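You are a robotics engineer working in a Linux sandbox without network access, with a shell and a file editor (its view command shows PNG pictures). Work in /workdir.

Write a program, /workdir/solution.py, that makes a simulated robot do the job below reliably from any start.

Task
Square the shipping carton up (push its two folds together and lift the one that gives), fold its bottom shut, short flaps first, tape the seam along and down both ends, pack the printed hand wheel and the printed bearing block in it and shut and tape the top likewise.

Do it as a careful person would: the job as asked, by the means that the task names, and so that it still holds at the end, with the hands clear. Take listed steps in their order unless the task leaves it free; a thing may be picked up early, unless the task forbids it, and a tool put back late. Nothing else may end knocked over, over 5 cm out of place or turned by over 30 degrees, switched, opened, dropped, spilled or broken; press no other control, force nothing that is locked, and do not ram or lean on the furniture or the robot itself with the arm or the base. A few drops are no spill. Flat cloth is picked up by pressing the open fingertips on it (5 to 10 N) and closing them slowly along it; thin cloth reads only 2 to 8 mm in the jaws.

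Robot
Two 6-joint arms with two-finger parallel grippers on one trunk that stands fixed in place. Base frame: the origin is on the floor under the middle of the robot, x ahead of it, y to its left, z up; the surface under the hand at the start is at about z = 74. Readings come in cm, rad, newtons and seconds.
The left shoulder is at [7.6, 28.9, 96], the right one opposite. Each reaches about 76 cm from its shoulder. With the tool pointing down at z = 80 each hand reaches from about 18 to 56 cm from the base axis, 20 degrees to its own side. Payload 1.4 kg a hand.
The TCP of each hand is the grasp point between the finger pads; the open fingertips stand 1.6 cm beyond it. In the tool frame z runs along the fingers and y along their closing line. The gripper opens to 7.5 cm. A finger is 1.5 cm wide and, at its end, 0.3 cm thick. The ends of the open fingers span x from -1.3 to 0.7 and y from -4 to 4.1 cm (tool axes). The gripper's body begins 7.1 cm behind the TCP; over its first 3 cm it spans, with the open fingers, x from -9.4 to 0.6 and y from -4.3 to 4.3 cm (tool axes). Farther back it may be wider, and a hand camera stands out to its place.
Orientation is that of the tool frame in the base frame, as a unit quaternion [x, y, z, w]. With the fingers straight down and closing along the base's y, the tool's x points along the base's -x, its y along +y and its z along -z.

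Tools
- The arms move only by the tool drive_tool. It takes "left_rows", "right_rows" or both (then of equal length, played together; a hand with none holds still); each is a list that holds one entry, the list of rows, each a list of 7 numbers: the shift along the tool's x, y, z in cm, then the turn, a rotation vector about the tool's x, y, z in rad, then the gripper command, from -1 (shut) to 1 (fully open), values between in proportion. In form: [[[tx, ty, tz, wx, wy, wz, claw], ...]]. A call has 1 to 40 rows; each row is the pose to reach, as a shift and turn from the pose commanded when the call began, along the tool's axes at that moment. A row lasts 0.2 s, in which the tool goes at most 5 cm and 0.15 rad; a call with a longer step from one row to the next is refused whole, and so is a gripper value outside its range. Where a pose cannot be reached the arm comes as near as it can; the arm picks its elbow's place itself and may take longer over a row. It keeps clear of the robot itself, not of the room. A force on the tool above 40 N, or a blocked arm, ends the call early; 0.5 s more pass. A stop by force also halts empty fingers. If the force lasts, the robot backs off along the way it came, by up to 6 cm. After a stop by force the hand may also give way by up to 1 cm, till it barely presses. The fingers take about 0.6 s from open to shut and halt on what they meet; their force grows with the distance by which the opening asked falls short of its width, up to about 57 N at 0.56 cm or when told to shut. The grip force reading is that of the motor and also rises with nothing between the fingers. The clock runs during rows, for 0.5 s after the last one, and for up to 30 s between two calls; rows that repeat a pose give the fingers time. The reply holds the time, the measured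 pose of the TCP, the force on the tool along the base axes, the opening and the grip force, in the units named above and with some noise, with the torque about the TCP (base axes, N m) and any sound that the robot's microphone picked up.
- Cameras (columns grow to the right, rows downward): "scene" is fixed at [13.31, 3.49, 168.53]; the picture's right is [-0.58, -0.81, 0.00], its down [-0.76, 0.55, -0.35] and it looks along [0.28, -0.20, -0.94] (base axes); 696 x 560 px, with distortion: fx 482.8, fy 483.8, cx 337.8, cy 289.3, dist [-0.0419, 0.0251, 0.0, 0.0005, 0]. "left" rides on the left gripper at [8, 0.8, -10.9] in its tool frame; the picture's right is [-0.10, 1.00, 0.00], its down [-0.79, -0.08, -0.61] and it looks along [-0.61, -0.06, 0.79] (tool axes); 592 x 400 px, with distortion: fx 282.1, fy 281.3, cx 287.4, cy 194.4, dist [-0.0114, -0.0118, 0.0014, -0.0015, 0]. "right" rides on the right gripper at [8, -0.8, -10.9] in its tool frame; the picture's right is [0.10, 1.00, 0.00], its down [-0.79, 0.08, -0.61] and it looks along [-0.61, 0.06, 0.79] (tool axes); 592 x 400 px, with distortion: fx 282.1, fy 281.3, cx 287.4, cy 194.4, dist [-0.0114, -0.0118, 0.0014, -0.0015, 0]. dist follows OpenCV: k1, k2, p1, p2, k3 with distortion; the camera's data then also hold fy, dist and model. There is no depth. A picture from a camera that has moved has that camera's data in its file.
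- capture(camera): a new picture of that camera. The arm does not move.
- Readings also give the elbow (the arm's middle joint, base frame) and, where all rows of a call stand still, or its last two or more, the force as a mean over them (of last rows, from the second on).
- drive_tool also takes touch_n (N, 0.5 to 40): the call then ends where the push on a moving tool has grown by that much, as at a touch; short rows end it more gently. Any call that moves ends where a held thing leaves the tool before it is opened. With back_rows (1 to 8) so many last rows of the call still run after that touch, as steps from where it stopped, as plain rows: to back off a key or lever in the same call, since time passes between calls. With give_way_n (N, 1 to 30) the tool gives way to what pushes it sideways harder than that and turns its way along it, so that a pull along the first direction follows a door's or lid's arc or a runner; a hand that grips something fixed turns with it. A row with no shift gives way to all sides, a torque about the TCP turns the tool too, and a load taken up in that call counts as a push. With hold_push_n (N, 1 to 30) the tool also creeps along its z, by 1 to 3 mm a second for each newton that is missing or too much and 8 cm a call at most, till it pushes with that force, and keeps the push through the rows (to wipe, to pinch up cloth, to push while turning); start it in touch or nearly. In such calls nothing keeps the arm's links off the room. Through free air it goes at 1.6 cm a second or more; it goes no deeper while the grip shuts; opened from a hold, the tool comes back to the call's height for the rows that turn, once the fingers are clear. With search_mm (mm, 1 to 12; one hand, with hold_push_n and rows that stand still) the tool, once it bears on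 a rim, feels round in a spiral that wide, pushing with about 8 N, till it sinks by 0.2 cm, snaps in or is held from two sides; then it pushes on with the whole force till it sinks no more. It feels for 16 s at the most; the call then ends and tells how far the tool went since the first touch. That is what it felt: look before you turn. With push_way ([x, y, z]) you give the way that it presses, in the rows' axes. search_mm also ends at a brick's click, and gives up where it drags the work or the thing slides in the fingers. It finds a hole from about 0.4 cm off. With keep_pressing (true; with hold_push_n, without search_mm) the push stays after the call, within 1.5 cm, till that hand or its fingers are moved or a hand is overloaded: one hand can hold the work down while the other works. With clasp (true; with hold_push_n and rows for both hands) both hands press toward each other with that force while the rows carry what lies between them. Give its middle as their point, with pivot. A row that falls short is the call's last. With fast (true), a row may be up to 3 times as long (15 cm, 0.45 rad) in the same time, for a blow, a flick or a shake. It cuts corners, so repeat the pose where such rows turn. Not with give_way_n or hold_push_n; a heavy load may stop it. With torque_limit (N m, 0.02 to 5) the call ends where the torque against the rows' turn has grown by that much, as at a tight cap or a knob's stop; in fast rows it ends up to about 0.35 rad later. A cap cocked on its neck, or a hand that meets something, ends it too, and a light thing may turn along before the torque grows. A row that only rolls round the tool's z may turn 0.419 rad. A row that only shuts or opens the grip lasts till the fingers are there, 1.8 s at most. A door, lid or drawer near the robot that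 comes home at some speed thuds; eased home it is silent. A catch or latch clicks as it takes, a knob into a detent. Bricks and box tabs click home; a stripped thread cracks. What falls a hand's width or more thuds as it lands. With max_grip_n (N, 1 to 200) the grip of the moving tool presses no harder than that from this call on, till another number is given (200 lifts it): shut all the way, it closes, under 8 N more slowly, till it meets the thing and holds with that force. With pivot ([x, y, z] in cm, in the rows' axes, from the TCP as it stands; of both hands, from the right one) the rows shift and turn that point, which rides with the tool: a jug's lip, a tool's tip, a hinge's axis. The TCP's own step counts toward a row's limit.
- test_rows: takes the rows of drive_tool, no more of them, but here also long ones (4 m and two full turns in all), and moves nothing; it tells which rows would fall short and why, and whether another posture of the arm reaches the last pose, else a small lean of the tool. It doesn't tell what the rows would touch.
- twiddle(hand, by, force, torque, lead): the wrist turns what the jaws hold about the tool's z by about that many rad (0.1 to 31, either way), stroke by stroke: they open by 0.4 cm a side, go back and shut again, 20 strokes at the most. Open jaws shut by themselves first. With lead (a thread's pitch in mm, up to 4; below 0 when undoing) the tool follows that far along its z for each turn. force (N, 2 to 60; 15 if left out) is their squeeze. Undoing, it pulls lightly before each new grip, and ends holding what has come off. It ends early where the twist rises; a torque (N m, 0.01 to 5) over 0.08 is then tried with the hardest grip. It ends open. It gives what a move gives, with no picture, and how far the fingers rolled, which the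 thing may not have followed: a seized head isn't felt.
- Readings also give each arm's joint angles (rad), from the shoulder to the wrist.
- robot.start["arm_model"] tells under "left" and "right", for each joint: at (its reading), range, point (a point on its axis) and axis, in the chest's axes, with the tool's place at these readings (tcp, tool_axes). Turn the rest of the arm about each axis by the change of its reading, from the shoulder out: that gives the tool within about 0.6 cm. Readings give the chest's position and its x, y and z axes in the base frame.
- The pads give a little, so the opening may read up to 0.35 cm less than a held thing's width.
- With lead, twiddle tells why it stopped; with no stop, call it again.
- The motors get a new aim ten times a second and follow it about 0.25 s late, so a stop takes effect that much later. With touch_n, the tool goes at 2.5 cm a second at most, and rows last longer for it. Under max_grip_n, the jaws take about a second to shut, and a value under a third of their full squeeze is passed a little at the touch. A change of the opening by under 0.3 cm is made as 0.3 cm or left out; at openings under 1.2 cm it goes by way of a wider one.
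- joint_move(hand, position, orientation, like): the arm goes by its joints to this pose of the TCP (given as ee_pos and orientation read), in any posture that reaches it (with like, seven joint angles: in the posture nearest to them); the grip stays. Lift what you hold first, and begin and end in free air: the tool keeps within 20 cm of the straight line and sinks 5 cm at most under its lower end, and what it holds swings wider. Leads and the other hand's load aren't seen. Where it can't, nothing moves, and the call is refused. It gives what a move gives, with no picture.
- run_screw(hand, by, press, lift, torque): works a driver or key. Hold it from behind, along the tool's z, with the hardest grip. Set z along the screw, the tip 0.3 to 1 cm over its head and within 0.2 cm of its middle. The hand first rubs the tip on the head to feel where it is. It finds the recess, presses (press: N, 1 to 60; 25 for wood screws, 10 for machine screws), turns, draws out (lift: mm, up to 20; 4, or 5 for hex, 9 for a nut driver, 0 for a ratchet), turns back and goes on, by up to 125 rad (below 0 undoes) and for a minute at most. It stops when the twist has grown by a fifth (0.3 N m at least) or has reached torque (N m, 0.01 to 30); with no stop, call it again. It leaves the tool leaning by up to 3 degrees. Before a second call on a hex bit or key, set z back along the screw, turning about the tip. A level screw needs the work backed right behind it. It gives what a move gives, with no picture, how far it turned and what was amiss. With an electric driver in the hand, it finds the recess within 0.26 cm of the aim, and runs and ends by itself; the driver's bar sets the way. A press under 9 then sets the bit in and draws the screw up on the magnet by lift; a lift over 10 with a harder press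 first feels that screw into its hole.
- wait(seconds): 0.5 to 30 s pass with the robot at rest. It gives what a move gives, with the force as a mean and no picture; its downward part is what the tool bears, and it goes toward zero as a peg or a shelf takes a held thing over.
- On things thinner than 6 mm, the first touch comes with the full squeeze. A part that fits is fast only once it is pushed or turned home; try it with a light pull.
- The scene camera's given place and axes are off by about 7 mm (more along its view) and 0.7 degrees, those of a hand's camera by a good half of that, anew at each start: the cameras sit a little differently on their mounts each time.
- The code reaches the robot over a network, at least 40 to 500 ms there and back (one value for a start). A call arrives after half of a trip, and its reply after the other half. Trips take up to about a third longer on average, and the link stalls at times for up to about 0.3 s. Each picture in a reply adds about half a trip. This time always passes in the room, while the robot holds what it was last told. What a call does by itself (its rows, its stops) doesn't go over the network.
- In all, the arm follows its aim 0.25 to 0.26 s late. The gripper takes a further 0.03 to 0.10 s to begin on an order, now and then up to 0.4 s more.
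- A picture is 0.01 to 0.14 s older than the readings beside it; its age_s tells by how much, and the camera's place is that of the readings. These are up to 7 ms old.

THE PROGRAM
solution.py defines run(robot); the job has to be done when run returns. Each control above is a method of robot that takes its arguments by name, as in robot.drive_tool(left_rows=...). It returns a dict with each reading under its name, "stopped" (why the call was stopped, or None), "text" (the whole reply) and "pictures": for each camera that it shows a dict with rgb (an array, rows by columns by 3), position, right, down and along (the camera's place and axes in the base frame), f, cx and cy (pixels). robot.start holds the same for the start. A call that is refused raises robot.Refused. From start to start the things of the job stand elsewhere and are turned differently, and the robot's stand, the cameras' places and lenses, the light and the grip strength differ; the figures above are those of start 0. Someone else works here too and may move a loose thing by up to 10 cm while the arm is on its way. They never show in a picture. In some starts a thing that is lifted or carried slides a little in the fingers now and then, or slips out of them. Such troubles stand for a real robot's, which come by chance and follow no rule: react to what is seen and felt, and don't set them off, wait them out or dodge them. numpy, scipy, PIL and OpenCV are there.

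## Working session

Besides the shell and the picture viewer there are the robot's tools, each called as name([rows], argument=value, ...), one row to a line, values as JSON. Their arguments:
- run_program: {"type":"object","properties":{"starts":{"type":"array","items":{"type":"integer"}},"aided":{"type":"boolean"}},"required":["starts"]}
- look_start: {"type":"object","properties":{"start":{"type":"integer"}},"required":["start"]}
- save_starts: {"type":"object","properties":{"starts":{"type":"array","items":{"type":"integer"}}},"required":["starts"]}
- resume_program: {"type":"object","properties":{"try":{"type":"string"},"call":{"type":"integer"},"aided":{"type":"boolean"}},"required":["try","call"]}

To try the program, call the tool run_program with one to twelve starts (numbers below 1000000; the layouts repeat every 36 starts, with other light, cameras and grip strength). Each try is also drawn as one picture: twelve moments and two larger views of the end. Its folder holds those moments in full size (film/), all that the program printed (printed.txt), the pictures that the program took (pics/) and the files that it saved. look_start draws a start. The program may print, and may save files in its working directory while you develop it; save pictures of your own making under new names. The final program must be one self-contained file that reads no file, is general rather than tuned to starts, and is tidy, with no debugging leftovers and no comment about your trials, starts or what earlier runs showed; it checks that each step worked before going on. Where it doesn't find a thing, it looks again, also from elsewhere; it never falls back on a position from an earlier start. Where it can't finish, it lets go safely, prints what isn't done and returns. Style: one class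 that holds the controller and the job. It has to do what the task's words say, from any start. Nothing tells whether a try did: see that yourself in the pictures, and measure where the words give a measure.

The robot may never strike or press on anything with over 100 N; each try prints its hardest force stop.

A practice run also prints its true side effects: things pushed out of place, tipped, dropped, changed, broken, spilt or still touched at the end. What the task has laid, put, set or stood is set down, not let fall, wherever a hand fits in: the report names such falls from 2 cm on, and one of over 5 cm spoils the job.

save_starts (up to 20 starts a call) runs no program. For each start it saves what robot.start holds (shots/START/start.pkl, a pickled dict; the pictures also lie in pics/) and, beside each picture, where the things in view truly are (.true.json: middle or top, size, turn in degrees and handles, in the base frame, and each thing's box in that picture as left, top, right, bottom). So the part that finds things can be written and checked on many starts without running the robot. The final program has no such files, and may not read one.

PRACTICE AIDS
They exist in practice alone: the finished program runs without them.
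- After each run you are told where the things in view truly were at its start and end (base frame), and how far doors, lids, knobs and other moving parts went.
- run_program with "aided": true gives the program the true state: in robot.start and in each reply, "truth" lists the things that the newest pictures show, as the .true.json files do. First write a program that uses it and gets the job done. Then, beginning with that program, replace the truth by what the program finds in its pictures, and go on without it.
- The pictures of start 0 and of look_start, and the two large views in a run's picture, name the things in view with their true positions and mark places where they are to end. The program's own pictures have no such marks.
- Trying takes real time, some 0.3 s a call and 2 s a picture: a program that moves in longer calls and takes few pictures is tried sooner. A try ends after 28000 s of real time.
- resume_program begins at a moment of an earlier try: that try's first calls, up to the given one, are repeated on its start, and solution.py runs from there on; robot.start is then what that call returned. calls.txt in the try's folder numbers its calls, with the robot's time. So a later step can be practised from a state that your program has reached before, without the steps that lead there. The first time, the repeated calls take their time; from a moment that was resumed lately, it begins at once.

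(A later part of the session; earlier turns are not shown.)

```bash
cd /workdir; cat src/3_see.py
```

```text
    # ---------------------------------------------------------------- seeing

    def capture(self, camera):
        """A view by a camera, set right as far as that is known, with the arms blanked out."""
        self.now = {**self.now, **self.robot.capture(camera=camera)}
        view = view_of(self.now["pictures"][camera])
        if camera == "scene":
            view = view._replace(lens=view.lens + self.lens_error)
            view = against(view, self.backdrop) if self.backdrop else view
        else:
            (read, read_axes), (place, axes) = self.reading(camera), self.pose(camera)
            view = view._replace(eye=place + axes @ read_axes.T @ (view.eye - read), axes=axes @ read_axes.T @ view.axes)
        for hand in set(HANDS) - {camera}:
            middles, radii = arm_balls(hand, self.joints(hand), self.width[hand], self.load[hand])
            for pixel, distance, radius in zip(project(view, middles), depth(view, middles), radii + 1):
                if distance > radius and np.abs(pixel).max() < 3000:
                    cv2.circle(view.open, tuple(np.int32(pixel)), int(radius * view.lens[0] / distance), 0, -1)
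        return view

    def sight(self, hand, q, targets):
        """Room between an arm and the scene camera's lines of sight to the targets."""
        middles, radii = arm_balls(hand, q, self.width[hand], self.load[hand])
        offset = middles - self.eye
        along = np.maximum(offset @ unit(targets - self.eye).T, 0)
        return (np.sqrt(np.maximum((offset ** 2).sum(-1)[..., None] - along ** 2, 0)).min(-1) - radii).min(-1)

    def look(self, targets):
        """Takes the arms out of the scene camera's view of the targets and gives that view."""
        goals = {}
        for hand in HANDS:
            now = self.joints(hand)
            if self.sight(hand, now, targets) > 1.5:
                continue
            poses = [(V(6, 30 * SIDE[hand], height) + reach * heading(SIDE[hand] * swing),
                      Rz(SIDE[hand] * swing) @ leaning(X, tilt))
                     for swing, reach, height, tilt in product(range(-15, 106, 15), (24, 32, 42), (86, 98), (0, 30))]
            poses = [pose for pose in poses if inverse(hand, pose)[1] > 0.1]
            q = np.array([inverse(hand, pose)[0] for pose in poses])
            merit = (np.minimum(self.sight(hand, q, targets), 4) + 10 * np.minimum(self.clearance(hand, q, without=("arm",)) - 4, 0)
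                     - np.abs(q - now).max(1) - 0.3 * np.abs(q - now).sum(1))
            if np.abs(q - now).max(1)[np.argmax(merit)] > 0.1:
                goals[hand] = poses[np.argmax(merit)]
        if goals:
            self.travel(goals)
        return self.capture("scene")

    def views(self, targets, count=4):
        """One view of the targets after another: by the scene camera, then by the hands' cameras, each time from the
        place that shows best what they haven't shown yet."""
        if self.overhead:
            yield self.look(targets)
        options, wanted = [], np.ones(len(targets))
        for hand, swing, reach, height, tilt in product(HANDS, range(-75, 76, 15), range(20, 50, 6), (96, 102), (0, 12, 25)):
            p, R = V(6, 30 * SIDE[hand], height) + reach * heading(swing), leaning(heading(swing), tilt)
            q, room = inverse(hand, (p, R))
            if room > 0.05 and self.clearance(hand, q, 7.5, ("arm",)) > 2:
                rays = unit(targets - p - R @ LENS)
                ahead, aside = np.degrees(np.arcsin(rays @ R[:, :2] * (-1, 1))).T
                shown = ramp(np.abs(ahead - 28), 25, 15) * ramp(np.abs(aside), 40, 25)
                options.append((shown * rays[:, 2] ** 2, hand, (p, R, 7.5)))
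        for _ in range(min(count, len(options))):
            shown, hand, pose = options.pop(np.argmax([option[0] @ wanted for option in options]))
            wanted *= 1 - 0.9 * shown
            options = [(merit * (0.5 if apart(other, pose)[0] < 8 else 1), by, other) for merit, by, other in options]
            self.give_room(hand)
            self.travel({hand: pose})
            self.wait(0.5)
            yield self.capture(hand)
            if self.overhead:
                yield self.capture("scene")

    def survey(self):
        """Finds the table's edges and the things on it, and sets the scene camera right by the fingertips."""
        self.carton, self.things, self.backdrop, self.edge = None, {}, None, 18
        table = V(*product((28, 45, 62), range(-62, 26, 12), [TABLE]))
        for view in self.views(table):
            if self.see_table(view):
                break
        else:
            raise Trouble("the carton or the leaflet is not to be seen")
        if self.overhead:
            self.calibrate()
            if not self.see_table(self.look(table)):
                self.see_carton()
            self.backdrop = blanked(self.capture("scene"), self.carton, 6)
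        self.find_missing()
        self.gun_home = self.things["gun"]
        self.plan_stands()

    def see_table(self, view):
        """Reads the whole layout from one view. Tells whether the flat carton and the leaflet show in it."""
        share, place, yaw = spot(view, "flat carton", (25, -50), (68, 20), range(-90, 90, 10))
        if share < 0.6:
            return False
        judge = carton_judge(view)
        carton = max((fit_carton(judge, resting(place, Rz(yaw + flip) @ LYING, 2, (0, 0, 0, 0)), 0.4) for flip in (0, 180)),
                     key=lambda fit: fit[0])[1]
        share, place, yaw = spot(blanked(view, carton), "leaflet", (carton.centre[0] + 8, -50), (95, 20), range(-16, 17, 8))
        if share < 0.3:
            return False
        self.carton, self.seen, self.leaflet = carton, carton, Thing(place - X, yaw - 2)
        self.things = {name: thing for name in SIZE if (thing := self.locate(view, name))}
        places = np.array([thing.centre for thing in self.things.values()] + [carton.centre + V(-9, 12, 0)])
        edge, side = table_edges(view)
        self.edge, self.side = min(edge, places[:, 0].min() - 2), max(side, places[:, 1].max() + 2)
        return True

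    def calibrate(self):
        """Holds shut fingertips over the flat carton, across the scene camera's line of sight, and sees how far off they show."""
        options, shifts = [], []
        for hand, aside, way, tilt, roll in product(HANDS, (6, 0, -6), range(-90, 91, 15), (30, 42, 55), (0, 60, -60)):
            behind = self.carton.centre + aside * self.carton.axes[:, 0]
            ray, R = unit(behind - self.eye), leaning(heading(way), tilt) @ Rz(roll)
            tip = behind + ray * 6 / ray[2]
            q, reach = inverse(hand, (tip - R @ TIP, R))
            if reach > 0.15 and self.clearance(hand, q, 0, ("arm",)) > 2:
                ahead = unit(R[:, 2] - ray * (ray @ R[:, 2]))
                lead = ((TIP - BALLS[3][:, :3]) @ R.T @ ahead - BALLS[3][:, 3]).min()
                merit = min(lead, 3) + min(self.sight(hand, q, tip[None] + 3 * ahead), 2) - 3 * max(R[:, 2] @ ray, 0.35) - abs(roll) / 200
                options.append((merit - np.linalg.norm(tip[:2] - (43, -10)) / 100, hand, tip, R))
        for _ in range(min(5, len(options))):
            _, hand, tip, R = max(options, key=lambda option: option[0])
            options = [(merit - (other == hand) * (0.7 + (apart((tip, R), pose)[1] < 0.2)), other, *pose)
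                       for merit, other, *pose in options]
            self.give_room(hand)
            self.travel({hand: (tip - R @ TIP, R, 0)})
            self.grip(0, hand)
            view = self.capture("scene")
            place, axes = self.pose(hand)  # the thin ends of the fingers blur, so they seem to be higher
            shift, match = fingertip_shift(view._replace(open=np.ones_like(view.open)), (place + 0.8 * Z, axes))
            near = [other for other in shifts if np.linalg.norm(other - shift) < 1.6 * view.lens[0] / depth(view, tip)]
            if match > 0.65 and near:
                self.lens_error = self.lens_error + V(0, 0, *np.mean(near + [shift], 0))
                return
            shifts += [shift] * (match > 0.65)
        raise Trouble("the fingertips don't show in the scene camera")

    def locate(self, view, name, near=None, least=0.5):
        """A part or the gun as it shows in a view, anywhere on the table or near a place; or None."""
        low, high = ((16, -80 if name == "gun" else -50), (82, 36)) if near is None else (near - 12, near + 12)
        share, place, yaw = spot(view, name, low, high, YAWS[name])
        return Thing(place + SIZE[name][2] / 2 * Z, yaw) if share > least and place[0] > self.edge - 2 else None

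    def find(self, name):
        """Looks for a loose thing all over the table. A part may be in the carton."""
        areas = [V(*product((28, 45, 62), range(-64, -15, 12) if name == "gun" else range(-22, 27, 12), [TABLE]))]
        fits_in = name in PARTS and self.top_is_up()
        if fits_in:
            areas.insert(0, self.carton.centre + V(*product((-4, 4), (-4, 4), [-3])))
        found = (self.locate(view, name, least=0.35 if fits_in else 0.5) for view in chain(*map(self.views, areas)))
        thing = next(filter(None, found), None)
        if thing and fits_in and box_distance(thing.centre + Z, carton_box(self.carton)) < 0:
            self.packed.add(name)
        elif thing:
            self.things[name] = thing
            self.packed.discard(name)
        elif name not in self.packed:
            raise Trouble("the " + name + " is not to be seen")

    def find_missing(self):
        for name in sorted(set(SIZE) - set(self.things) - self.packed):
            self.find(name)

    def see_close(self, hand, name):
        """Looks at a thing with the hand that is about to take it."""
        known = self.things.pop(name)
        thing = self.locate(self.capture(hand), name, known.centre, 0.15 if name == "gun" else 0.3)
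        if thing is None:
            raise Trouble("the " + name + " is gone")
        turned = wrap(thing.yaw - known.yaw, 360 if name == "gun" else 180) * (name != "wheel")
        shift = thing.centre - known.centre
        off = np.linalg.norm(shift + (Rz(known.yaw + turned) - Rz(known.yaw)) @ GUN_GRIP * (name == "gun"))
        if off > 2.5 or abs(turned) > 20:
            self.things[name], self.seen_close = thing, name
            raise Trouble("the " + name + " was moved")
        trust = np.interp(max(off, abs(turned) / 7), (1.2, 2.5), (0.35, 0.8))
        self.things[name] = Thing(known.centre + trust * shift, known.yaw + trust * turned)
        return self.things[name]

    def see_carton(self):
        """Sees how the carton lies now, starting from how it should, and where the other things are. Gives the view."""
        for view in self.views(np.vstack([panels(self.carton), panels(self.seen)]).reshape(-1, 3)):
            judge = carton_judge(view)
            folded = standing(self.carton) and self.seen.flaps[int(self.top_is_up()), ::2].min() > 40
            bends = range(42, 97, 6) if folded else range(-30, 121, 6)
            merit, carton = fit_carton(judge, self.carton, 1.3, bends)
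            for limit, guesses in ((0.08, lambda: [fit_carton(judge, self.carton, 4)[1], self.seen]),
                                   (0.2, lambda: tumbled(view, judge, self.seen))):
                for guess in guesses() if misfit(view, carton) > limit else []:
                    merit, carton = max((merit + 10, carton), fit_carton(judge, guess, 2, bends), key=lambda fit: fit[0])
                    merit = judge(carton)
            if misfit(view, carton) < 0.25 and sample(view.open, project(view, panels(carton))).mean() > 0.6:
                self.carton = self.seen = carton
                self.jammed = self.jammed and carton.flaps[int(self.top_is_up()), 1::2].min() < 15
                if self.rolled:
                    self.taped, self.rolled = self.taped + bool(not standing(carton) or tape_shows(view, carton)), False
                for name in set(self.things) - {self.seen_close}:
                    thing = self.things[name]
                    self.things[name] = self.locate(blanked(view, carton), name, thing.centre, 0.62) or thing
                self.seen_close = None
                return view
        raise Trouble("the carton is not to be seen")

    def check_carton(self):
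        """Makes sure that the carton was not moved while the hands came to it."""
        if not self.overhead:
            return
        judge = carton_judge(self.capture("scene"))
        merit, carton = fit_carton(judge, self.carton, 4)
        if merit > judge(self.carton) + 45 and apart(carton, self.carton)[0] > 2:
            self.carton = carton
            raise Trouble("the carton was moved")
```

```bash
cd /workdir; cat src/4_steps.py
```

```text
    # ---------------------------------------------------------------- the wheel and the block

    def grasps(self, name, thing, most_tilt=50):
        """Poses from which to take a part, the most upright first."""
        found = []
        yaws = [(thing.yaw + flip + skew, abs(skew)) for flip in (0, 180) for skew in (0, -20, 20)]
        for (yaw, skew), pitch, roll, along in product(
                yaws if name == "block" else [(yaw, 0) for yaw in range(-150, 151, 15)],
                (0, 15, -15, 30, -30, 40, 48), (0, 12, -12), (0, -2.2) if name == "block" else (0,)):
            tilt = np.hypot(pitch, roll)
            if tilt <= most_tilt:
                place = thing.centre * V(1, 1, 0) + (TABLE + 0.9 + abs(roll) / 20) * Z
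                place = place + along * heading(thing.yaw) * np.sign(cos(yaw - thing.yaw))
                R = Rz(yaw) @ Ry(-pitch) @ Rx(roll) @ DOWN
                place = place + (R[:, 2] * V(1, 1, 0)) * 0.8
                cost = abs(pitch) + 2 * abs(roll) + skew - 8 * along + (name == "wheel") * abs(yaw) / 30
                found.append((cost, (place - R @ TIP, R)))
        return [pose for _, pose in sorted(found, key=lambda grasp: grasp[0])]

    def best_grasp(self, name, then, most_tilt=50):
        """The hand and the pose for taking a part, such that then(hand, grip) finds a way on; or None."""
        thing, best = self.things[name], (0, None)
        for pose, hand in product(self.grasps(name, thing, most_tilt), HANDS):
            if inverse(hand, pose)[1] > 0.02:
                ease = self.ease(hand, [pose, self.above(pose)], 7.5, (name, "arm"))
                if ease > best[0]:
                    ease = min(ease, then(hand, self.in_hand(thing, pose))[0])
                best = max(best, (ease, (hand, pose)), key=lambda option: option[0])
                if ease >= 0.7:
                    break
        return best[1]

    @staticmethod
    def in_hand(thing, pose):
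        """A thing's middle and axes in the tool's axes."""
        return pose[1].T @ (thing.centre - pose[0]), pose[1].T @ Rz(thing.yaw)

    def placing(self, hand, name, grip, spot):
        """Ease and pose for setting a part down at a spot."""
        middle, axes = grip
        radial = azimuth(spot - SHOULDER * V(1, -SIDE[hand], 1)) - azimuth(axes[1]) + 90
        options = []
        for off in (0, -25, 25, -50, 50):
            R = Rz(radial + off) @ axes.T
            down = (spot + 0.2 * Z - R @ middle, R)
            options.append((self.ease(hand, [down, self.above(down)], 7, (name, "arm")) - abs(off) / 500, down))
        return max(options, key=lambda option: option[0])

    @staticmethod
    def above(pose, height=6):
        return pose[0] + height * unit(Z - pose[1][:, 2]), pose[1]

    def pick(self, name, then, most_tilt=50):
        """Takes a part. Gives the hand and how it holds the part."""
        grasp = self.best_grasp(name, then, most_tilt)
        if grasp is None:
            raise Trouble("the " + name + " is out of reach")
        (hand, pose), planned = grasp, self.things[name]
        self.give_room(hand)
        self.travel({hand: (*self.above(pose), 7.5)})
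        thing = self.see_close(hand, name)
        turn = Rz(thing.yaw - planned.yaw)
        pose = (thing.centre + turn @ (pose[0] - planned.centre), turn @ pose[1])
        self.follow({hand: [self.above(pose, 4), pose]}, speed=1.5)
        del self.things[name]
        if self.grip(0, hand, force=25) < 0.6:
            self.follow({hand: [(*pose, 7.5), self.above(pose)]})
            raise Trouble("the fingers missed the " + name)
        grip = self.in_hand(thing, pose)
        self.load[hand] = np.array([[*grip[0], 1.2]])
        self.put_down[hand] = lambda: self.set_down(hand, name, grip, thing.centre)
        self.follow({hand: [self.above(pose)]})
        return hand, grip

    def free_spot(self, name, outlines, hands):
        """The best place for a part outside these outlines and near to these hands, and how much better it is."""
        spots = np.array([self.things[name].centre] + [
            (x, y, TABLE + SIZE[name][2] / 2) for x in np.arange(self.edge + 3.5, 62, 1)
            for y in np.arange(self.side - 3.5, -35, -1) if x < self.foot(y) - 4 or y > self.leaflet.centre[1] + 28])
        hulls = [cv2.convexHull(np.float32(outline[..., :2]).reshape(-1, 2)) for outline in outlines + [panels(self.carton)]]
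        room = np.array([min(-cv2.pointPolygonTest(hull, tuple(spot[:2]), True) for hull in hulls) for spot in spots])
        room -= SIZE[name][0] / 2
        for ball in np.vstack([thing_balls(other, thing) for other, thing in self.things.items() if other != name]):
            room[1:] = np.minimum(room[1:], np.linalg.norm(spots[1:] - ball[:3], axis=1) - ball[3] - 3.5)
        far = sum(np.maximum(np.hypot(spots[:, 0] - 6, spots[:, 1] - 30 * SIDE[hand]) - 54, 0) for hand in hands)
        brink = np.maximum(5.5 - np.minimum(spots[:, 0] - self.edge, self.side - spots[:, 1]), 0)
        merit = np.minimum(room, 2.5) - 0.25 * (far + np.maximum(29 - spots[:, 0], 0)) - 0.3 * brink
        best = 1 + np.argmax((merit - 0.01 * np.linalg.norm(spots - spots[0], axis=1))[1:])
        return spots[best], merit[best] - merit[0]

    def store(self, name, spot):
        hand, grip = self.pick(name, lambda hand, grip: self.placing(hand, name, grip, spot))
        self.set_down(hand, name, grip, spot)

    def set_down(self, hand, name, grip, spot):
        load, self.load[hand] = self.load[hand], None
        pose = self.placing(hand, name, grip, spot)[1]
        self.load[hand] = load
        self.travel({hand: self.above(pose)}, speed=3)
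        self.follow({hand: [pose]}, speed=1.2)
        self.let_go(hand, name)
        self.things[name] = Thing(spot, azimuth(pose[1] @ grip[1][:, 0]))
        self.follow({hand: [self.above(pose)]}, hold=0)

    def let_go(self, hand, name):
        if self.now[hand + "_width"] < 0.6:
            raise Trouble("the " + name + " slipped out")
        self.grip(min(self.now[hand + "_width"] + 1.6, 7.5), hand)
        self.load[hand] = None
        del self.put_down[hand]

    def clear_away(self, outlines):
        """Moves the parts that lie within these outlines or far off."""
        for name in sorted(set(PARTS) & set(self.things), key=lambda part: -self.things[part].centre[0]):
            spot, gain = self.free_spot(name, outlines, ("left",))
            if gain > 1.3:
                self.store(name, spot)

    def packing(self, hand, name, grip):
        """Ease and poses for setting a part on the carton's floor: the block along one long wall, the wheel along the other."""
        middle, axes = grip
        centre, along = self.carton.centre * V(1, 1, 0), heading(self.long_axis())
        aside = np.cross(Z, along) * (-1 if name == "block" else 1)
        options = []
        for pitch in (0, 8, 15, 20):
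            R = leaning(along, pitch)
            tilted = Rot.from_rotvec(np.cross(aside, Z) * np.radians(11)).as_matrix() @ R
            height = TABLE + 2 * BOARD + 0.3 + np.abs((tilted @ axes)[2]) @ SIZE[name] / 2 - (tilted @ middle)[2]
            place = centre + (0.19 * pitch - 0.2) * along
            poses = [(place + (TABLE + 22) * Z, leaning(along, pitch + 12)), (place + (TABLE + 13) * Z, R),
                     (place + aside * (3.2 if name == "block" else 2.2) + height * Z, tilted)]
            level = np.degrees(np.arccos(min((R @ axes)[2, 2], 1)))
            options.append((self.ease(hand, poses, 3.0, ("carton", "arm", name)) - pitch / 200 - level / 150, poses))
        return max(options, key=lambda option: option[0])

    def pack(self, name):
        def then(hand, grip):
            return self.packing(hand, name, grip)
        if not self.best_grasp(name, then, 33):
            self.store(name, self.free_spot(name, [], HANDS)[0])
        hand, grip = self.pick(name, then, 33)
        poses = then(hand, grip)[1]
        self.travel({hand: poses[0]}, speed=3)
        self.follow({hand: poses[1:]}, speed=1.2)
        if apart(self.reading(hand), poses[2])[0] > 2.5:
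            raise Trouble("the " + name + " does not go into the carton")
        self.let_go(hand, name)
        self.packed.add(name)
        self.follow({hand: [poses[1], poses[0]]}, hold=0)
        self.find(name)

    # ---------------------------------------------------------------- the flat carton

    def plan_stands(self):
        """Chooses where the carton stands to be taped, bottom up and top up: a place and a yaw for each."""
        found, things, self.things = self.carton, self.things, {}
        self.load["right"] = self.gun_load(GUN_HOLD, GUN_GRIP)
        least = min(max(self.gun_pose(self.gun_home, DOWN)[0][1] + 29, -15), self.side - 12)
        for top in (False, True):
            def stand(x, y, yaw):
                self.carton = resting((x, y), Rz(yaw) @ (np.eye(3) if top else BOTTOM_UP), 90, (90, 90, 90 * top, 0))
            options, best = [], (-99, None)
            for x, y, yaw in product(max(self.edge + 11.5, 39) + np.arange(0, 7, 1.5),
                                     np.arange(least, min(6, self.side - 11), 2), range(-40, -10, 3)):
                stand(x, y, yaw)
                q, reach = self.gun_joints(FAR_WAY + NEAR_WAY)
                room = self.clearance("right", q, 2.2, ("carton", "arm")).min()
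                options.append((min(room, 12 * reach - 1, 2) - (0.01 if top else 0.1) * y + 0.02 * yaw - 0.05 * x, x, y, yaw))
            for merit, x, y, yaw in sorted(options, reverse=True):
                if merit > best[0]:
                    stand(x, y, yaw)
                    ease = min(self.flap_press()[0], self.anchor_press()[0])
                    stand(x, y, yaw - 5)
                    ease = min(ease, self.fold_way("left", True)[0] + 0.5) if merit + 2 * ease - 2 > best[0] else ease
                    best = max(best, (merit + 2 * ease - 2, (V(x, y, 0), yaw)), key=lambda option: option[0])
            self.stands[top] = best[1]
        self.carton, self.things, self.load["right"] = found, things, None

    def work_room(self):
        """The outlines that the standing carton takes until the parts are packed."""
        (stand, yaw), place = self.stands[False], self.square_place()
        states = [(place, 90, 45), (place, 90, 90), (place, 61, 140), (self.pack_place(), 0, 90)]
        states += [(place + f * (stand - place), 90 + f * wrap(yaw - 90, 180), 90) for f in (0.25, 0.5, 0.75, 1)]
        return [panels(resting(at, Rz(turn) @ BOTTOM_UP, shear, (0, 0, 0, 0))) for at, turn, shear in states]

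    def flat_way(self):
        """Places and yaws through which the flat carton slides to where it can be squared."""
        gun = thing_balls("gun", self.things["gun"])
        start, yaw = self.carton.centre, azimuth(self.carton.axes[:, 2])

        def gun_room(place, turn):
            R = Rz(turn) @ self.fold_grip("right", 0)
            tip = place * V(1, 1, 0) - (LONG + SHORT + 1.5) * heading(turn + 90) + TABLE * Z
            middles, radii = arm_balls("right", inverse("right", (tip - R @ TIP, R))[0], 0)
            return (np.linalg.norm(middles[:, None] - gun[:, :3], axis=-1) - gun[:, 3] - radii[:, None]).min()
        end = V(min(max(45.5, self.edge + 12), self.foot(V(-30, 0)).min() - 14), min(self.side - 30, -17), start[2])
        while gun_room(end, 0) < 2 and end[1] < self.side - 22.5:
            end[1] += 0.5
        if (abs(yaw) < 7 and -1.5 < start[0] - end[0] < 3.5 and -2 < start[1] - end[1] < 4 and start[1] < self.side - 21.5
                and gun_room(start, yaw) > min(0.5, gun_room(end, 0) - 1)):
            return [(start, yaw)]
        best = (-99, None)
        for bulge in product((0, -3, -6, -9), (0, 3, 6)):
            way = [(start + f * (end - start) + sin(180 * f) * V(*bulge, 0), (1 - f) * yaw) for f in np.linspace(0, 1, 9)]
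            room = 2.0
            for place, turn in way[1:-1]:
                box = (place + 2.5 * Z, Rz(turn), V(12.4, 18.3, 3))
                corners = place + V(*product((-12.4, 12.4), (-18.3, 18.3), [0])) @ Rz(turn).T
                room = min(room, (box_distance(gun[:, :3], box) - gun[:, 3]).min(), place[0] - self.edge - 9,
                           (self.foot(corners[:, 1]) - corners[:, 0]).min())
            best = max(best, (room - 0.1 * np.linalg.norm(bulge), way), key=lambda option: option[0])
        return best[1]

    def make_room(self, way):
        outlines = [panels(resting(place, Rz(yaw) @ LYING, 2, (0, 0, 0, 0))) for place, yaw in way]
        place, yaw = way[-1]
        hand = place + np.array(list(product((-2, 3), (18, 23), [0]))) @ Rz(yaw).T
        self.clear_away(outlines + [hand] + self.work_room())

    def slide_along(self, way):
        """Presses on the flat carton with both hands and slides it through places and yaws."""
        yaw = way[0][1]
        spot = heading(90 - np.clip(yaw / 2, -45, 45)) * (12 if abs(yaw) > 45 else 15)

        def presses(hand, back, tilt):
            tips = np.array([(place + Rz(turn) @ (SIDE[hand] * spot - back * X)) * V(1, 1, 0) for place, turn in way])
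            drags = [unit(b - a + 1e-6) for a, b in zip(tips, tips[1:])]
            stops = [(tips[0], 4, 0 * Z), (tips[0], 0.5, 0 * Z), (tips[0], -0.3, -4 * Z),
                     *[(tip + 0.5 * drag, -0.3, 2 * drag - 4 * Z) for tip, drag in zip(tips[1:], drags)],
                     (tips[-1], 0.3, 0 * Z), (tips[-1], 4, 0 * Z)]
            return [(*touching(hand, tip + (TABLE + 0.9 + height) * Z,
                               leaning(unit(tip - V(6, 30 * SIDE[hand], 0)), tilt), force), 0) for tip, height, force in stops]
        ways = {hand: max([(self.ease(hand, presses(hand, back, tilt), 0) - back / 30 - tilt / 300, presses(hand, back, tilt))
                           for back, tilt in product((0, 4) if abs(yaw) < 45 else (0,), (15, 28, 40))],
                          key=lambda option: option[0])[1] for hand in HANDS}
        self.travel({hand: ways[hand][0] for hand in HANDS})
        self.check_carton()
        self.follow({hand: ways[hand][1:-2] for hand in HANDS}, speed=1.2, hold=2)
        self.follow({hand: ways[hand][-2:] for hand in HANDS}, speed=1.2, hold=0)
        self.carton = resting(way[-1][0], LYING, self.carton.shear, self.carton.flaps)

    def fold_grip(self, hand, yaw, tilt=35):
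        """The tool's axes for pushing on a fold of the lying carton."""
        return Rz(yaw) @ Rx(-SIDE[hand] * tilt) @ Ry(-15 * (hand == "right")) @ DOWN

    def at_fold(self, hand, place, force=(0, 0, 0), tilt=35):
        """The command that puts the shut fingertips at a place beside the lying carton."""
        return (*touching(hand, place, self.fold_grip(hand, azimuth(self.carton.axes[:, 2]), tilt), force), 0)

    def set_on_table(self, hand, place):
        """Lowers the fingertips to a place on the table. Gives the place at which the hand feels it."""
        if not self.touch(hand, self.at_fold(hand, place - 1.5 * Z), 2.8):
            raise Trouble("the " + hand + " hand does not find the table")
< truncated lines 254-344 >
... self.grip(5, *hands)
            self.follow({hand: [self.above(self.aim[hand])] for hand in hands}, hold=0)
            raise Trouble("the fingers missed the flap")

    # ---------------------------------------------------------------- the standing carton

    def long_axis(self, near=0):
        return near + wrap(azimuth(self.carton.axes[:, 0]) - near, 180)

    def rim(self):
        """The middle of the carton's upper end, level with the hinges of the long flaps."""
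        return self.carton.centre + WALL * Z

    def top_is_up(self):
        return self.carton.axes[2, 2] > 0.5

    def flap(self, inward):
        """The angle of the upper flap that folds this way."""
        return self.carton.flaps[int(self.top_is_up()), np.argmax(np.array([Y, -X, -Y, X]) @ self.carton.axes.T @ inward)]

    def set_flaps(self, long, angle):
        flaps = self.carton.flaps.copy()
        flaps[int(self.top_is_up()), 1 - long::2] = angle
        self.carton = self.carton._replace(flaps=flaps)

    def stands_at(self, place, yaw, leeway=1.0):
        return abs(wrap(yaw - self.long_axis(), 180)) < 4.5 * leeway and np.linalg.norm((place - self.rim())[:2]) < 1.8 * leeway

    def turn(self, place, yaw):
        """Takes the standing carton by a long flap and sets it at this place, with its long axis along this yaw."""
        start, options = self.rim(), []
        shift = (place - start) * V(1, 1, 0)
        least = wrap(yaw - self.long_axis(), 180)
        for twist, hand, wall, lean, tilt in product([least] + [least - np.sign(least) * 180] * int(abs(least) > 50),
                                                     HANDS[::-1], (1, -1), (1, -1), (25, 12, 38)):
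            along = heading(self.long_axis())
            R = leaning(lean * along, tilt)
            bent = self.flap(wall * np.cross(along, Z))
            spot = wall * (SHORT - 3 * sin(bent)) * np.cross(Z, along) - 2 * lean * along + 6.2 * Z
            way = [(start + spot + 4.5 * Z - 2 * lean * along, R, 4.9), (start + spot, R, 4.9)]
            way += [(start + f * shift + Rz(f * twist) @ spot + min(1, 8 * f, 8 - 8 * f) * Z, Rz(f * twist) @ R, 0)
                    for f in np.linspace(0.1, 1, 10)]
            way.append((way[-1][0] + 4.2 * Z - Rz(twist) @ along * 2 * lean, way[-1][1], 4.9))
            cost = abs(twist) / 1000 + abs(tilt - 25) / 200 + max(abs(bent) - 10, 0) / 8
            options.append((self.ease(hand, way, 4.9) - cost, hand, way, twist))
        _, hand, way, twist = max(options, key=lambda option: option[0])
        self.give_room(hand)
        self.travel({hand: way[0]})
        self.check_carton()
        self.follow({hand: way[1:2]}, speed=1.5)
        self.pinch(hand)
        self.follow({hand: way[2:-1]}, speed=1.5, turn=0.1, hold=2)
        self.grip(4.9, hand)
        self.follow({hand: way[-1:]}, speed=1.5, hold=0)
        self.carton = self.carton._replace(centre=self.carton.centre + shift, axes=Rz(twist) @ self.carton.axes)

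    def twist(self):
        """Both hands take the short flaps, bend the walls past square for a time, and tuck the flaps in at square,
        with the pads of the outer fingers, which don't slip."""
        start, yaw, shear = self.rim(), self.long_axis(90), self.carton.shear
        shift = (self.square_place() - start) * V(1, 1, 0)
        over = 140 if shear < 95 else 70
        stops = [(0, shear, 4.5, 6), (0, shear, 0, 6), *[(f, shear + f * (over - shear), 0.5, 0) for f in np.linspace(0, 1, 6)],
                 (1, (over + 92) / 2, 0.5, 0), (1, 92, 0, 0)]
        tucks = [(0, 5.7, 0, 0), (15, 5.7, 3, 12), (30, 5.7, 8, 16), (45, 5.6, 14, 18), (60, 5.5, 20, 19), (80, 5.3, 24, 21),
                 (100, 5.1, 25, 22), (70, 5.3, 20, 5), (40, 5.7, 12, 0), (10, 9.5, 5, 0)]

        def grips(hand, tilt):
            poses, inward = [], -SIDE[hand] * Y
            for share, angle, lift, width in stops:
                turn = yaw + share * (90 - yaw) - 0.6 * max(angle - 92, 0)
                wall = heading(turn + angle - 180)
                place = start + share * shift + SIDE[hand] * LONG * heading(turn) + (5.8 + lift) * Z - (1 + lift / 2.5) * wall
                poses.append((place, leaning(wall, tilt), width))
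            for angle, radius, bend, moment in tucks:
                place = start + shift - LONG * inward - 0.4 * Z + radius * (inward * sin(angle) + Z * cos(angle))
                R = Rx(-SIDE[hand] * bend) @ leaning(X, np.interp(angle, (20, 70), (tilt, 10)))
                force = (inward * cos(angle) - Z * sin(angle)) * moment / radius
                poses.append((*touching(hand, place, R, force, V(0, SIDE[hand] * 1.9, 1.6)), 3.8))
            return poses
        ways = self.best_pair({hand: [grips(hand, tilt) for tilt in (20, 10, 30, 40)] for hand in HANDS}, 4.5)
        self.travel({hand: ways[hand][0] for hand in HANDS})
        self.check_carton()
        self.follow({hand: ways[hand][1:2] for hand in HANDS}, speed=1.5)
        self.pinch(*HANDS)
        self.follow({hand: ways[hand][2:8] for hand in HANDS}, speed=1.2, turn=0.1)
        for _ in range(2):
            self.wait(29 if shear < 70 else 8)
        self.follow({hand: ways[hand][8:10] for hand in HANDS}, speed=1.2, turn=0.1, hold=2)
        self.grip(3.8, *HANDS)
        self.carton = resting(start + shift, Rz(90) @ BOTTOM_UP, 90, (0, 0, 0, 0))
        self.follow({hand: ways[hand][10:14] for hand in HANDS}, speed=1, hold=0)
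        self.jammed = self.tip("left")[1] - self.tip("right")[1] > 14.5
        if self.jammed:
            self.follow({hand: [way[9][:2], (way[9][0] + 4.5 * Z, way[9][1])] for hand, way in ways.items()}, speed=1, hold=0)
            raise Trouble("the short flaps don't fold")
        self.follow({hand: ways[hand][14:] for hand in HANDS}, speed=1, hold=0)
        self.set_flaps(0, 50)

    def spread(self):
        """Bends the long flaps outward from within, one with each hand: leaning in, they bar the short ones."""
        along = heading(self.long_axis(90))

        def pushes(hand, far, tilt):
            out, R = SIDE[hand] * far * np.cross(along, Z), leaning(-SIDE[hand] * along, tilt)
            stops = [(28, 11, 0), (28, 6, 0), (0, 5.6, 0), (-10, 5.6, 3), (-20, 5.6, 4), (0, 5.6, 0), (28, 6, 0), (28, 11, 0)]
            return [(*touching(hand, self.rim() + (SHORT - 0.3 - 5.6 * sin(angle)) * out + height * Z, R, force * out), 0)
                    for angle, height, force in stops]
        ways = max((self.best_pair({hand: [pushes(hand, far, tilt) for tilt in (35, 45, 55)] for hand in HANDS}, 0)
                    for far in (1, -1)), key=lambda pair: min(self.ease(hand, pair[hand], 0) for hand in HANDS))
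        self.travel({hand: ways[hand][0] for hand in HANDS})
        self.follow({hand: ways[hand][1:5] for hand in HANDS}, speed=1, hold=10)
        self.follow({hand: ways[hand][5:] for hand in HANDS}, speed=1.2, hold=0)
        self.jammed = False

    def inward(self, hand, long):
        """The way in which the flap on a hand's side folds."""
        return -SIDE[hand] * heading(self.long_axis(0) + 90 if long else self.long_axis(90))

    def fold_way(self, hand, long, fresh=HANDS):
        """Ease, and stops in and out, for one hand to fold the flap on its side. Fresh creases are broken in turn,
        while the other hand backs the light carton: low on its own flap, where that won't give, or on the wall."""
        inward = self.inward(hand, long)
        hinge = self.rim() - inward * SHORT if long else self.rim() - inward * LONG - 0.4 * Z

        def on_flap(angle, radius, share, gap=0.3):
            normal = inward * cos(angle) - Z * sin(angle)
            tilt = 52 if long else np.interp(angle, (25, 75, 145), (50, 35, 23))
            return (hinge + radius * (inward * sin(angle) + Z * cos(angle)) - gap * normal, tilt,
                    normal * share * CREASE[long] / radius)

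        def backing(depth, height, angle, radius, share, gap=0.3):
            return hinge + height * Z + (depth - gap) * inward, 50, inward * cos(angle) * share * CREASE[long] / radius
        clear = (0, 5.8, 0, 2.5)
        half = [clear, (0, 5.8, 0, 0.8), (14, 5.8, 1.1), (28, 5.9, 1.5), (42, 5.8, 1.5)]
        whole = half + [(57, 5.6, 1.3), (73, 5.3, 1.2), (90, 5, 1.2), (65, 5.3, 0.2), (35, 5.8, 0, 2.5)]
        turns = [(pusher, whole, (0, -1.3)) for pusher in fresh]
        if len(fresh) == 2:
            turns[:1] = [("right", half, (0.3, 2.5)), ("left", whole, (0.9, 1.5))]
        way_in = [on_flap(*stop) if hand == pusher else backing(*back, *stop)
                  for pusher, stops, back in turns for stop in stops + [clear]] + [on_flap(10, 5.8, 0, 2.5)]
        if long:
            stops = [(45, 5.4, 0), (65, 5, 0.4), (90, 4.7, 1.2)]
            back = [(75, 4.8, 0.6), (60, 5, 0.3), (40, 5.3, 0), (20, 5.5, 0, 3)]
        else:
            sprung = self.flap(inward)
            last = (130 if self.top_is_up() else 145) + (sprung > 60) * np.clip(1.6 * (92 - sprung), -10, 20)
            stops = [(45, 5.6, 0), (75, 5, 0.6), (90, 4.5, 1.05), (105, 4.2, 1.15), (120, 4, 1.15), (last, 4, 1.25)]
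            back = [(last - 10, 4, 0.4), (105, 4.3, 0.2), (90, 4.5, 0), (60, 5, 0), (30, 5.5, 0, 3)]
        options = []
        for skew in range(0, 41, 8):
            ways = [[(*touching(hand, place, Ry(-skew) @ leaning(inward, tilt), force), 1.5, place, force @ inward)
                     for place, tilt, force in way]
                    for way in (way_in + [on_flap(*stop) for stop in stops], [on_flap(*stop) for stop in back])]
            options.append((self.ease(hand, ways[0] + ways[1], 1.5) - skew / 200, *ways))
        return max(options, key=lambda option: option[0])

    def fold(self, long):
        """Both hands fold a pair of flaps in from the sides, and hold them until the creases have set. Where they push
        against each other, the soft arms are driven on until the fingertips have got as far as they should."""
        fresh = [hand for hand in HANDS if self.flap(self.inward(hand, long)) < (35 if long else 20)]
        ways = {hand: self.fold_way(hand, long, fresh) for hand in HANDS}
        self.travel({hand: ways[hand][1][0] for hand in HANDS})
        self.check_carton()
        self.jammed = not long  # until the flaps are seen to have folded
        inward, trim, way = np.array([self.inward(hand, long) for hand in HANDS]), np.zeros(2), []
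        for stops in zip(*[ways[hand][1][1:] for hand in HANDS]):
            steered = stops[0][4] > 2.5
            for _ in range(3 if steered else 1):
                way.append([(stop[0] + more * along, stop[1]) for stop, more, along in zip(stops, trim, inward)])
                if not steered:
                    trim = 0.4 * trim
                    break
                self.follow(dict(zip(HANDS, zip(*way))), speed=1)
                way, lag = [], V(*[(stop[3] - self.tip(hand)) @ along for hand, stop, along in zip(HANDS, stops, inward)])
                trim = np.clip(trim + 0.8 * lag, -1, 3)
                if lag.sum() < 1:
                    break
        self.follow(dict(zip(HANDS, zip(*way))), speed=1)
        self.wait(27 if long or self.top_is_up() else 4)
        self.follow({hand: ways[hand][2] for hand in HANDS}, speed=1.2, hold=0)
        self.set_flaps(long, 53 if long else 90)

    def clasp(self, stops):
        """Clasps the long walls with the pads of the outer fingers, and gives each hand's poses from there on. A stop
        is the share of the way, the place between the pads, the carton's yaw, the gap to its walls and the force."""
        def poses(hand, pitches):
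            for share, place, yaw, gap, force in stops:
                outward = SIDE[hand] * heading(90 + yaw)
                R = Rz(yaw) @ Ry(-np.interp(share, (0, 0.6, 1), pitches)) @ Rx(-SIDE[hand] * 33) @ DOWN
                pad = place + outward * (SHORT + BOARD / 2 + gap)
                yield *touching(hand, pad, R, -force * outward, V(0, SIDE[hand] * 3.75, 1.6)), 7.5
        ways = self.best_pair({hand: [list(poses(hand, pitches)) for pitches in product((30, 40, 15), (0, 12, 25), (10, 25, 35))]
                               for hand in HANDS}, 7.5)
        self.travel({hand: ways[hand][0] for hand in HANDS})
        self.check_carton()
        self.follow({hand: ways[hand][1:3] for hand in HANDS}, speed=0.8)
        return {hand: ways[hand][3:] for hand in HANDS}

    def shove(self, place, yaw):
        """Slides the carton to a place and a yaw when its long flaps are folded."""
        shift, twist = (place - self.rim()) * V(1, 1, 0), wrap(yaw - self.long_axis(), 180)
        stops = [(0, 3, 0, 7), (0, 1, 0, 0), *[(f, 0, 5, 0) for f in np.linspace(0, 1, 7)], (1, 1, 0, 0), (1, 3, 0, 7)]
        turns = [self.long_axis() + twist * stop[0] for stop in stops]
        ways = self.clasp([(share, self.rim() + share * shift - 2 * heading(turn) + (lift - 1.9) * Z, turn, gap, force)
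                           for turn, (share, gap, force, lift) in zip(turns, stops)])
        self.follow(ways, speed=1, hold=0)
        self.carton = self.carton._replace(centre=self.carton.centre + shift, axes=Rz(twist) @ self.carton.axes)

    def tip_over(self):
        """Clasps the carton at its near upper corners. Lifted there, it swings its far lower edge back; then it is
        rolled over that edge onto its far wall."""
        self.set_flaps(0, 90)
        self.set_flaps(1, 90)
        carton, yaw, tall = self.carton, self.long_axis(), WALL + FLAP
        edge = np.clip(self.edge + 17, 44, self.foot(carton.centre[1] + V(-8, 8)).min() - 12) - tall
        corner, stops = carton.axes.T @ (Rz(yaw) @ V(2.1 - LONG, 0, WALL - 1.9)), []
        for share, gap, force, lift in [
                (0, 3, 0, 3), (0, 1, 0, 0), (0, 0, 5, 0), *[(f, 0, 5, 0.5 + 3 * f) for f in np.linspace(0.1, 0.6, 6)],
                *[(f, 0, 5, 0) for f in np.linspace(0.6, 1, 5)], (1, 0, 5, -1.3), (1, 1, 0, -1), (1, 3, 0, 3)]:
            turn = yaw * max(1 - share / 0.6, 0)
            x = np.interp(share, (0, 0.6, 1), (carton.centre[0] + LONG, edge - 2, edge))
            x += tall * sin(90 * share) - LONG * cos(90 * share)
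            tipped = resting((x, carton.centre[1]), Rz(turn) @ Ry(90 * share) @ Rz(-yaw) @ carton.axes, 90, carton.flaps)
            stops.append((share, tipped.centre + tipped.axes @ corner + lift * Z, turn, gap, force))
        ways = self.clasp(stops)
        self.follow({hand: ways[hand][:6] for hand in HANDS}, speed=1, hold=3)
        self.follow({hand: ways[hand][6:-2] for hand in HANDS}, speed=1)
        self.follow({hand: ways[hand][-2:] for hand in HANDS}, speed=0.8, hold=0)
        self.carton = tipped

    def square_place(self):
        x, y, _ = np.minimum(self.stands[False][0], 45)
        return V(x, min(y, max(self.side - 24, x - 55)), 0)

    def pack_place(self):
        return V(np.clip(self.edge + 10.5, 39.5, 45), min(self.stands[False][0][1], max(self.side - 22, -10), -5), 0)
```

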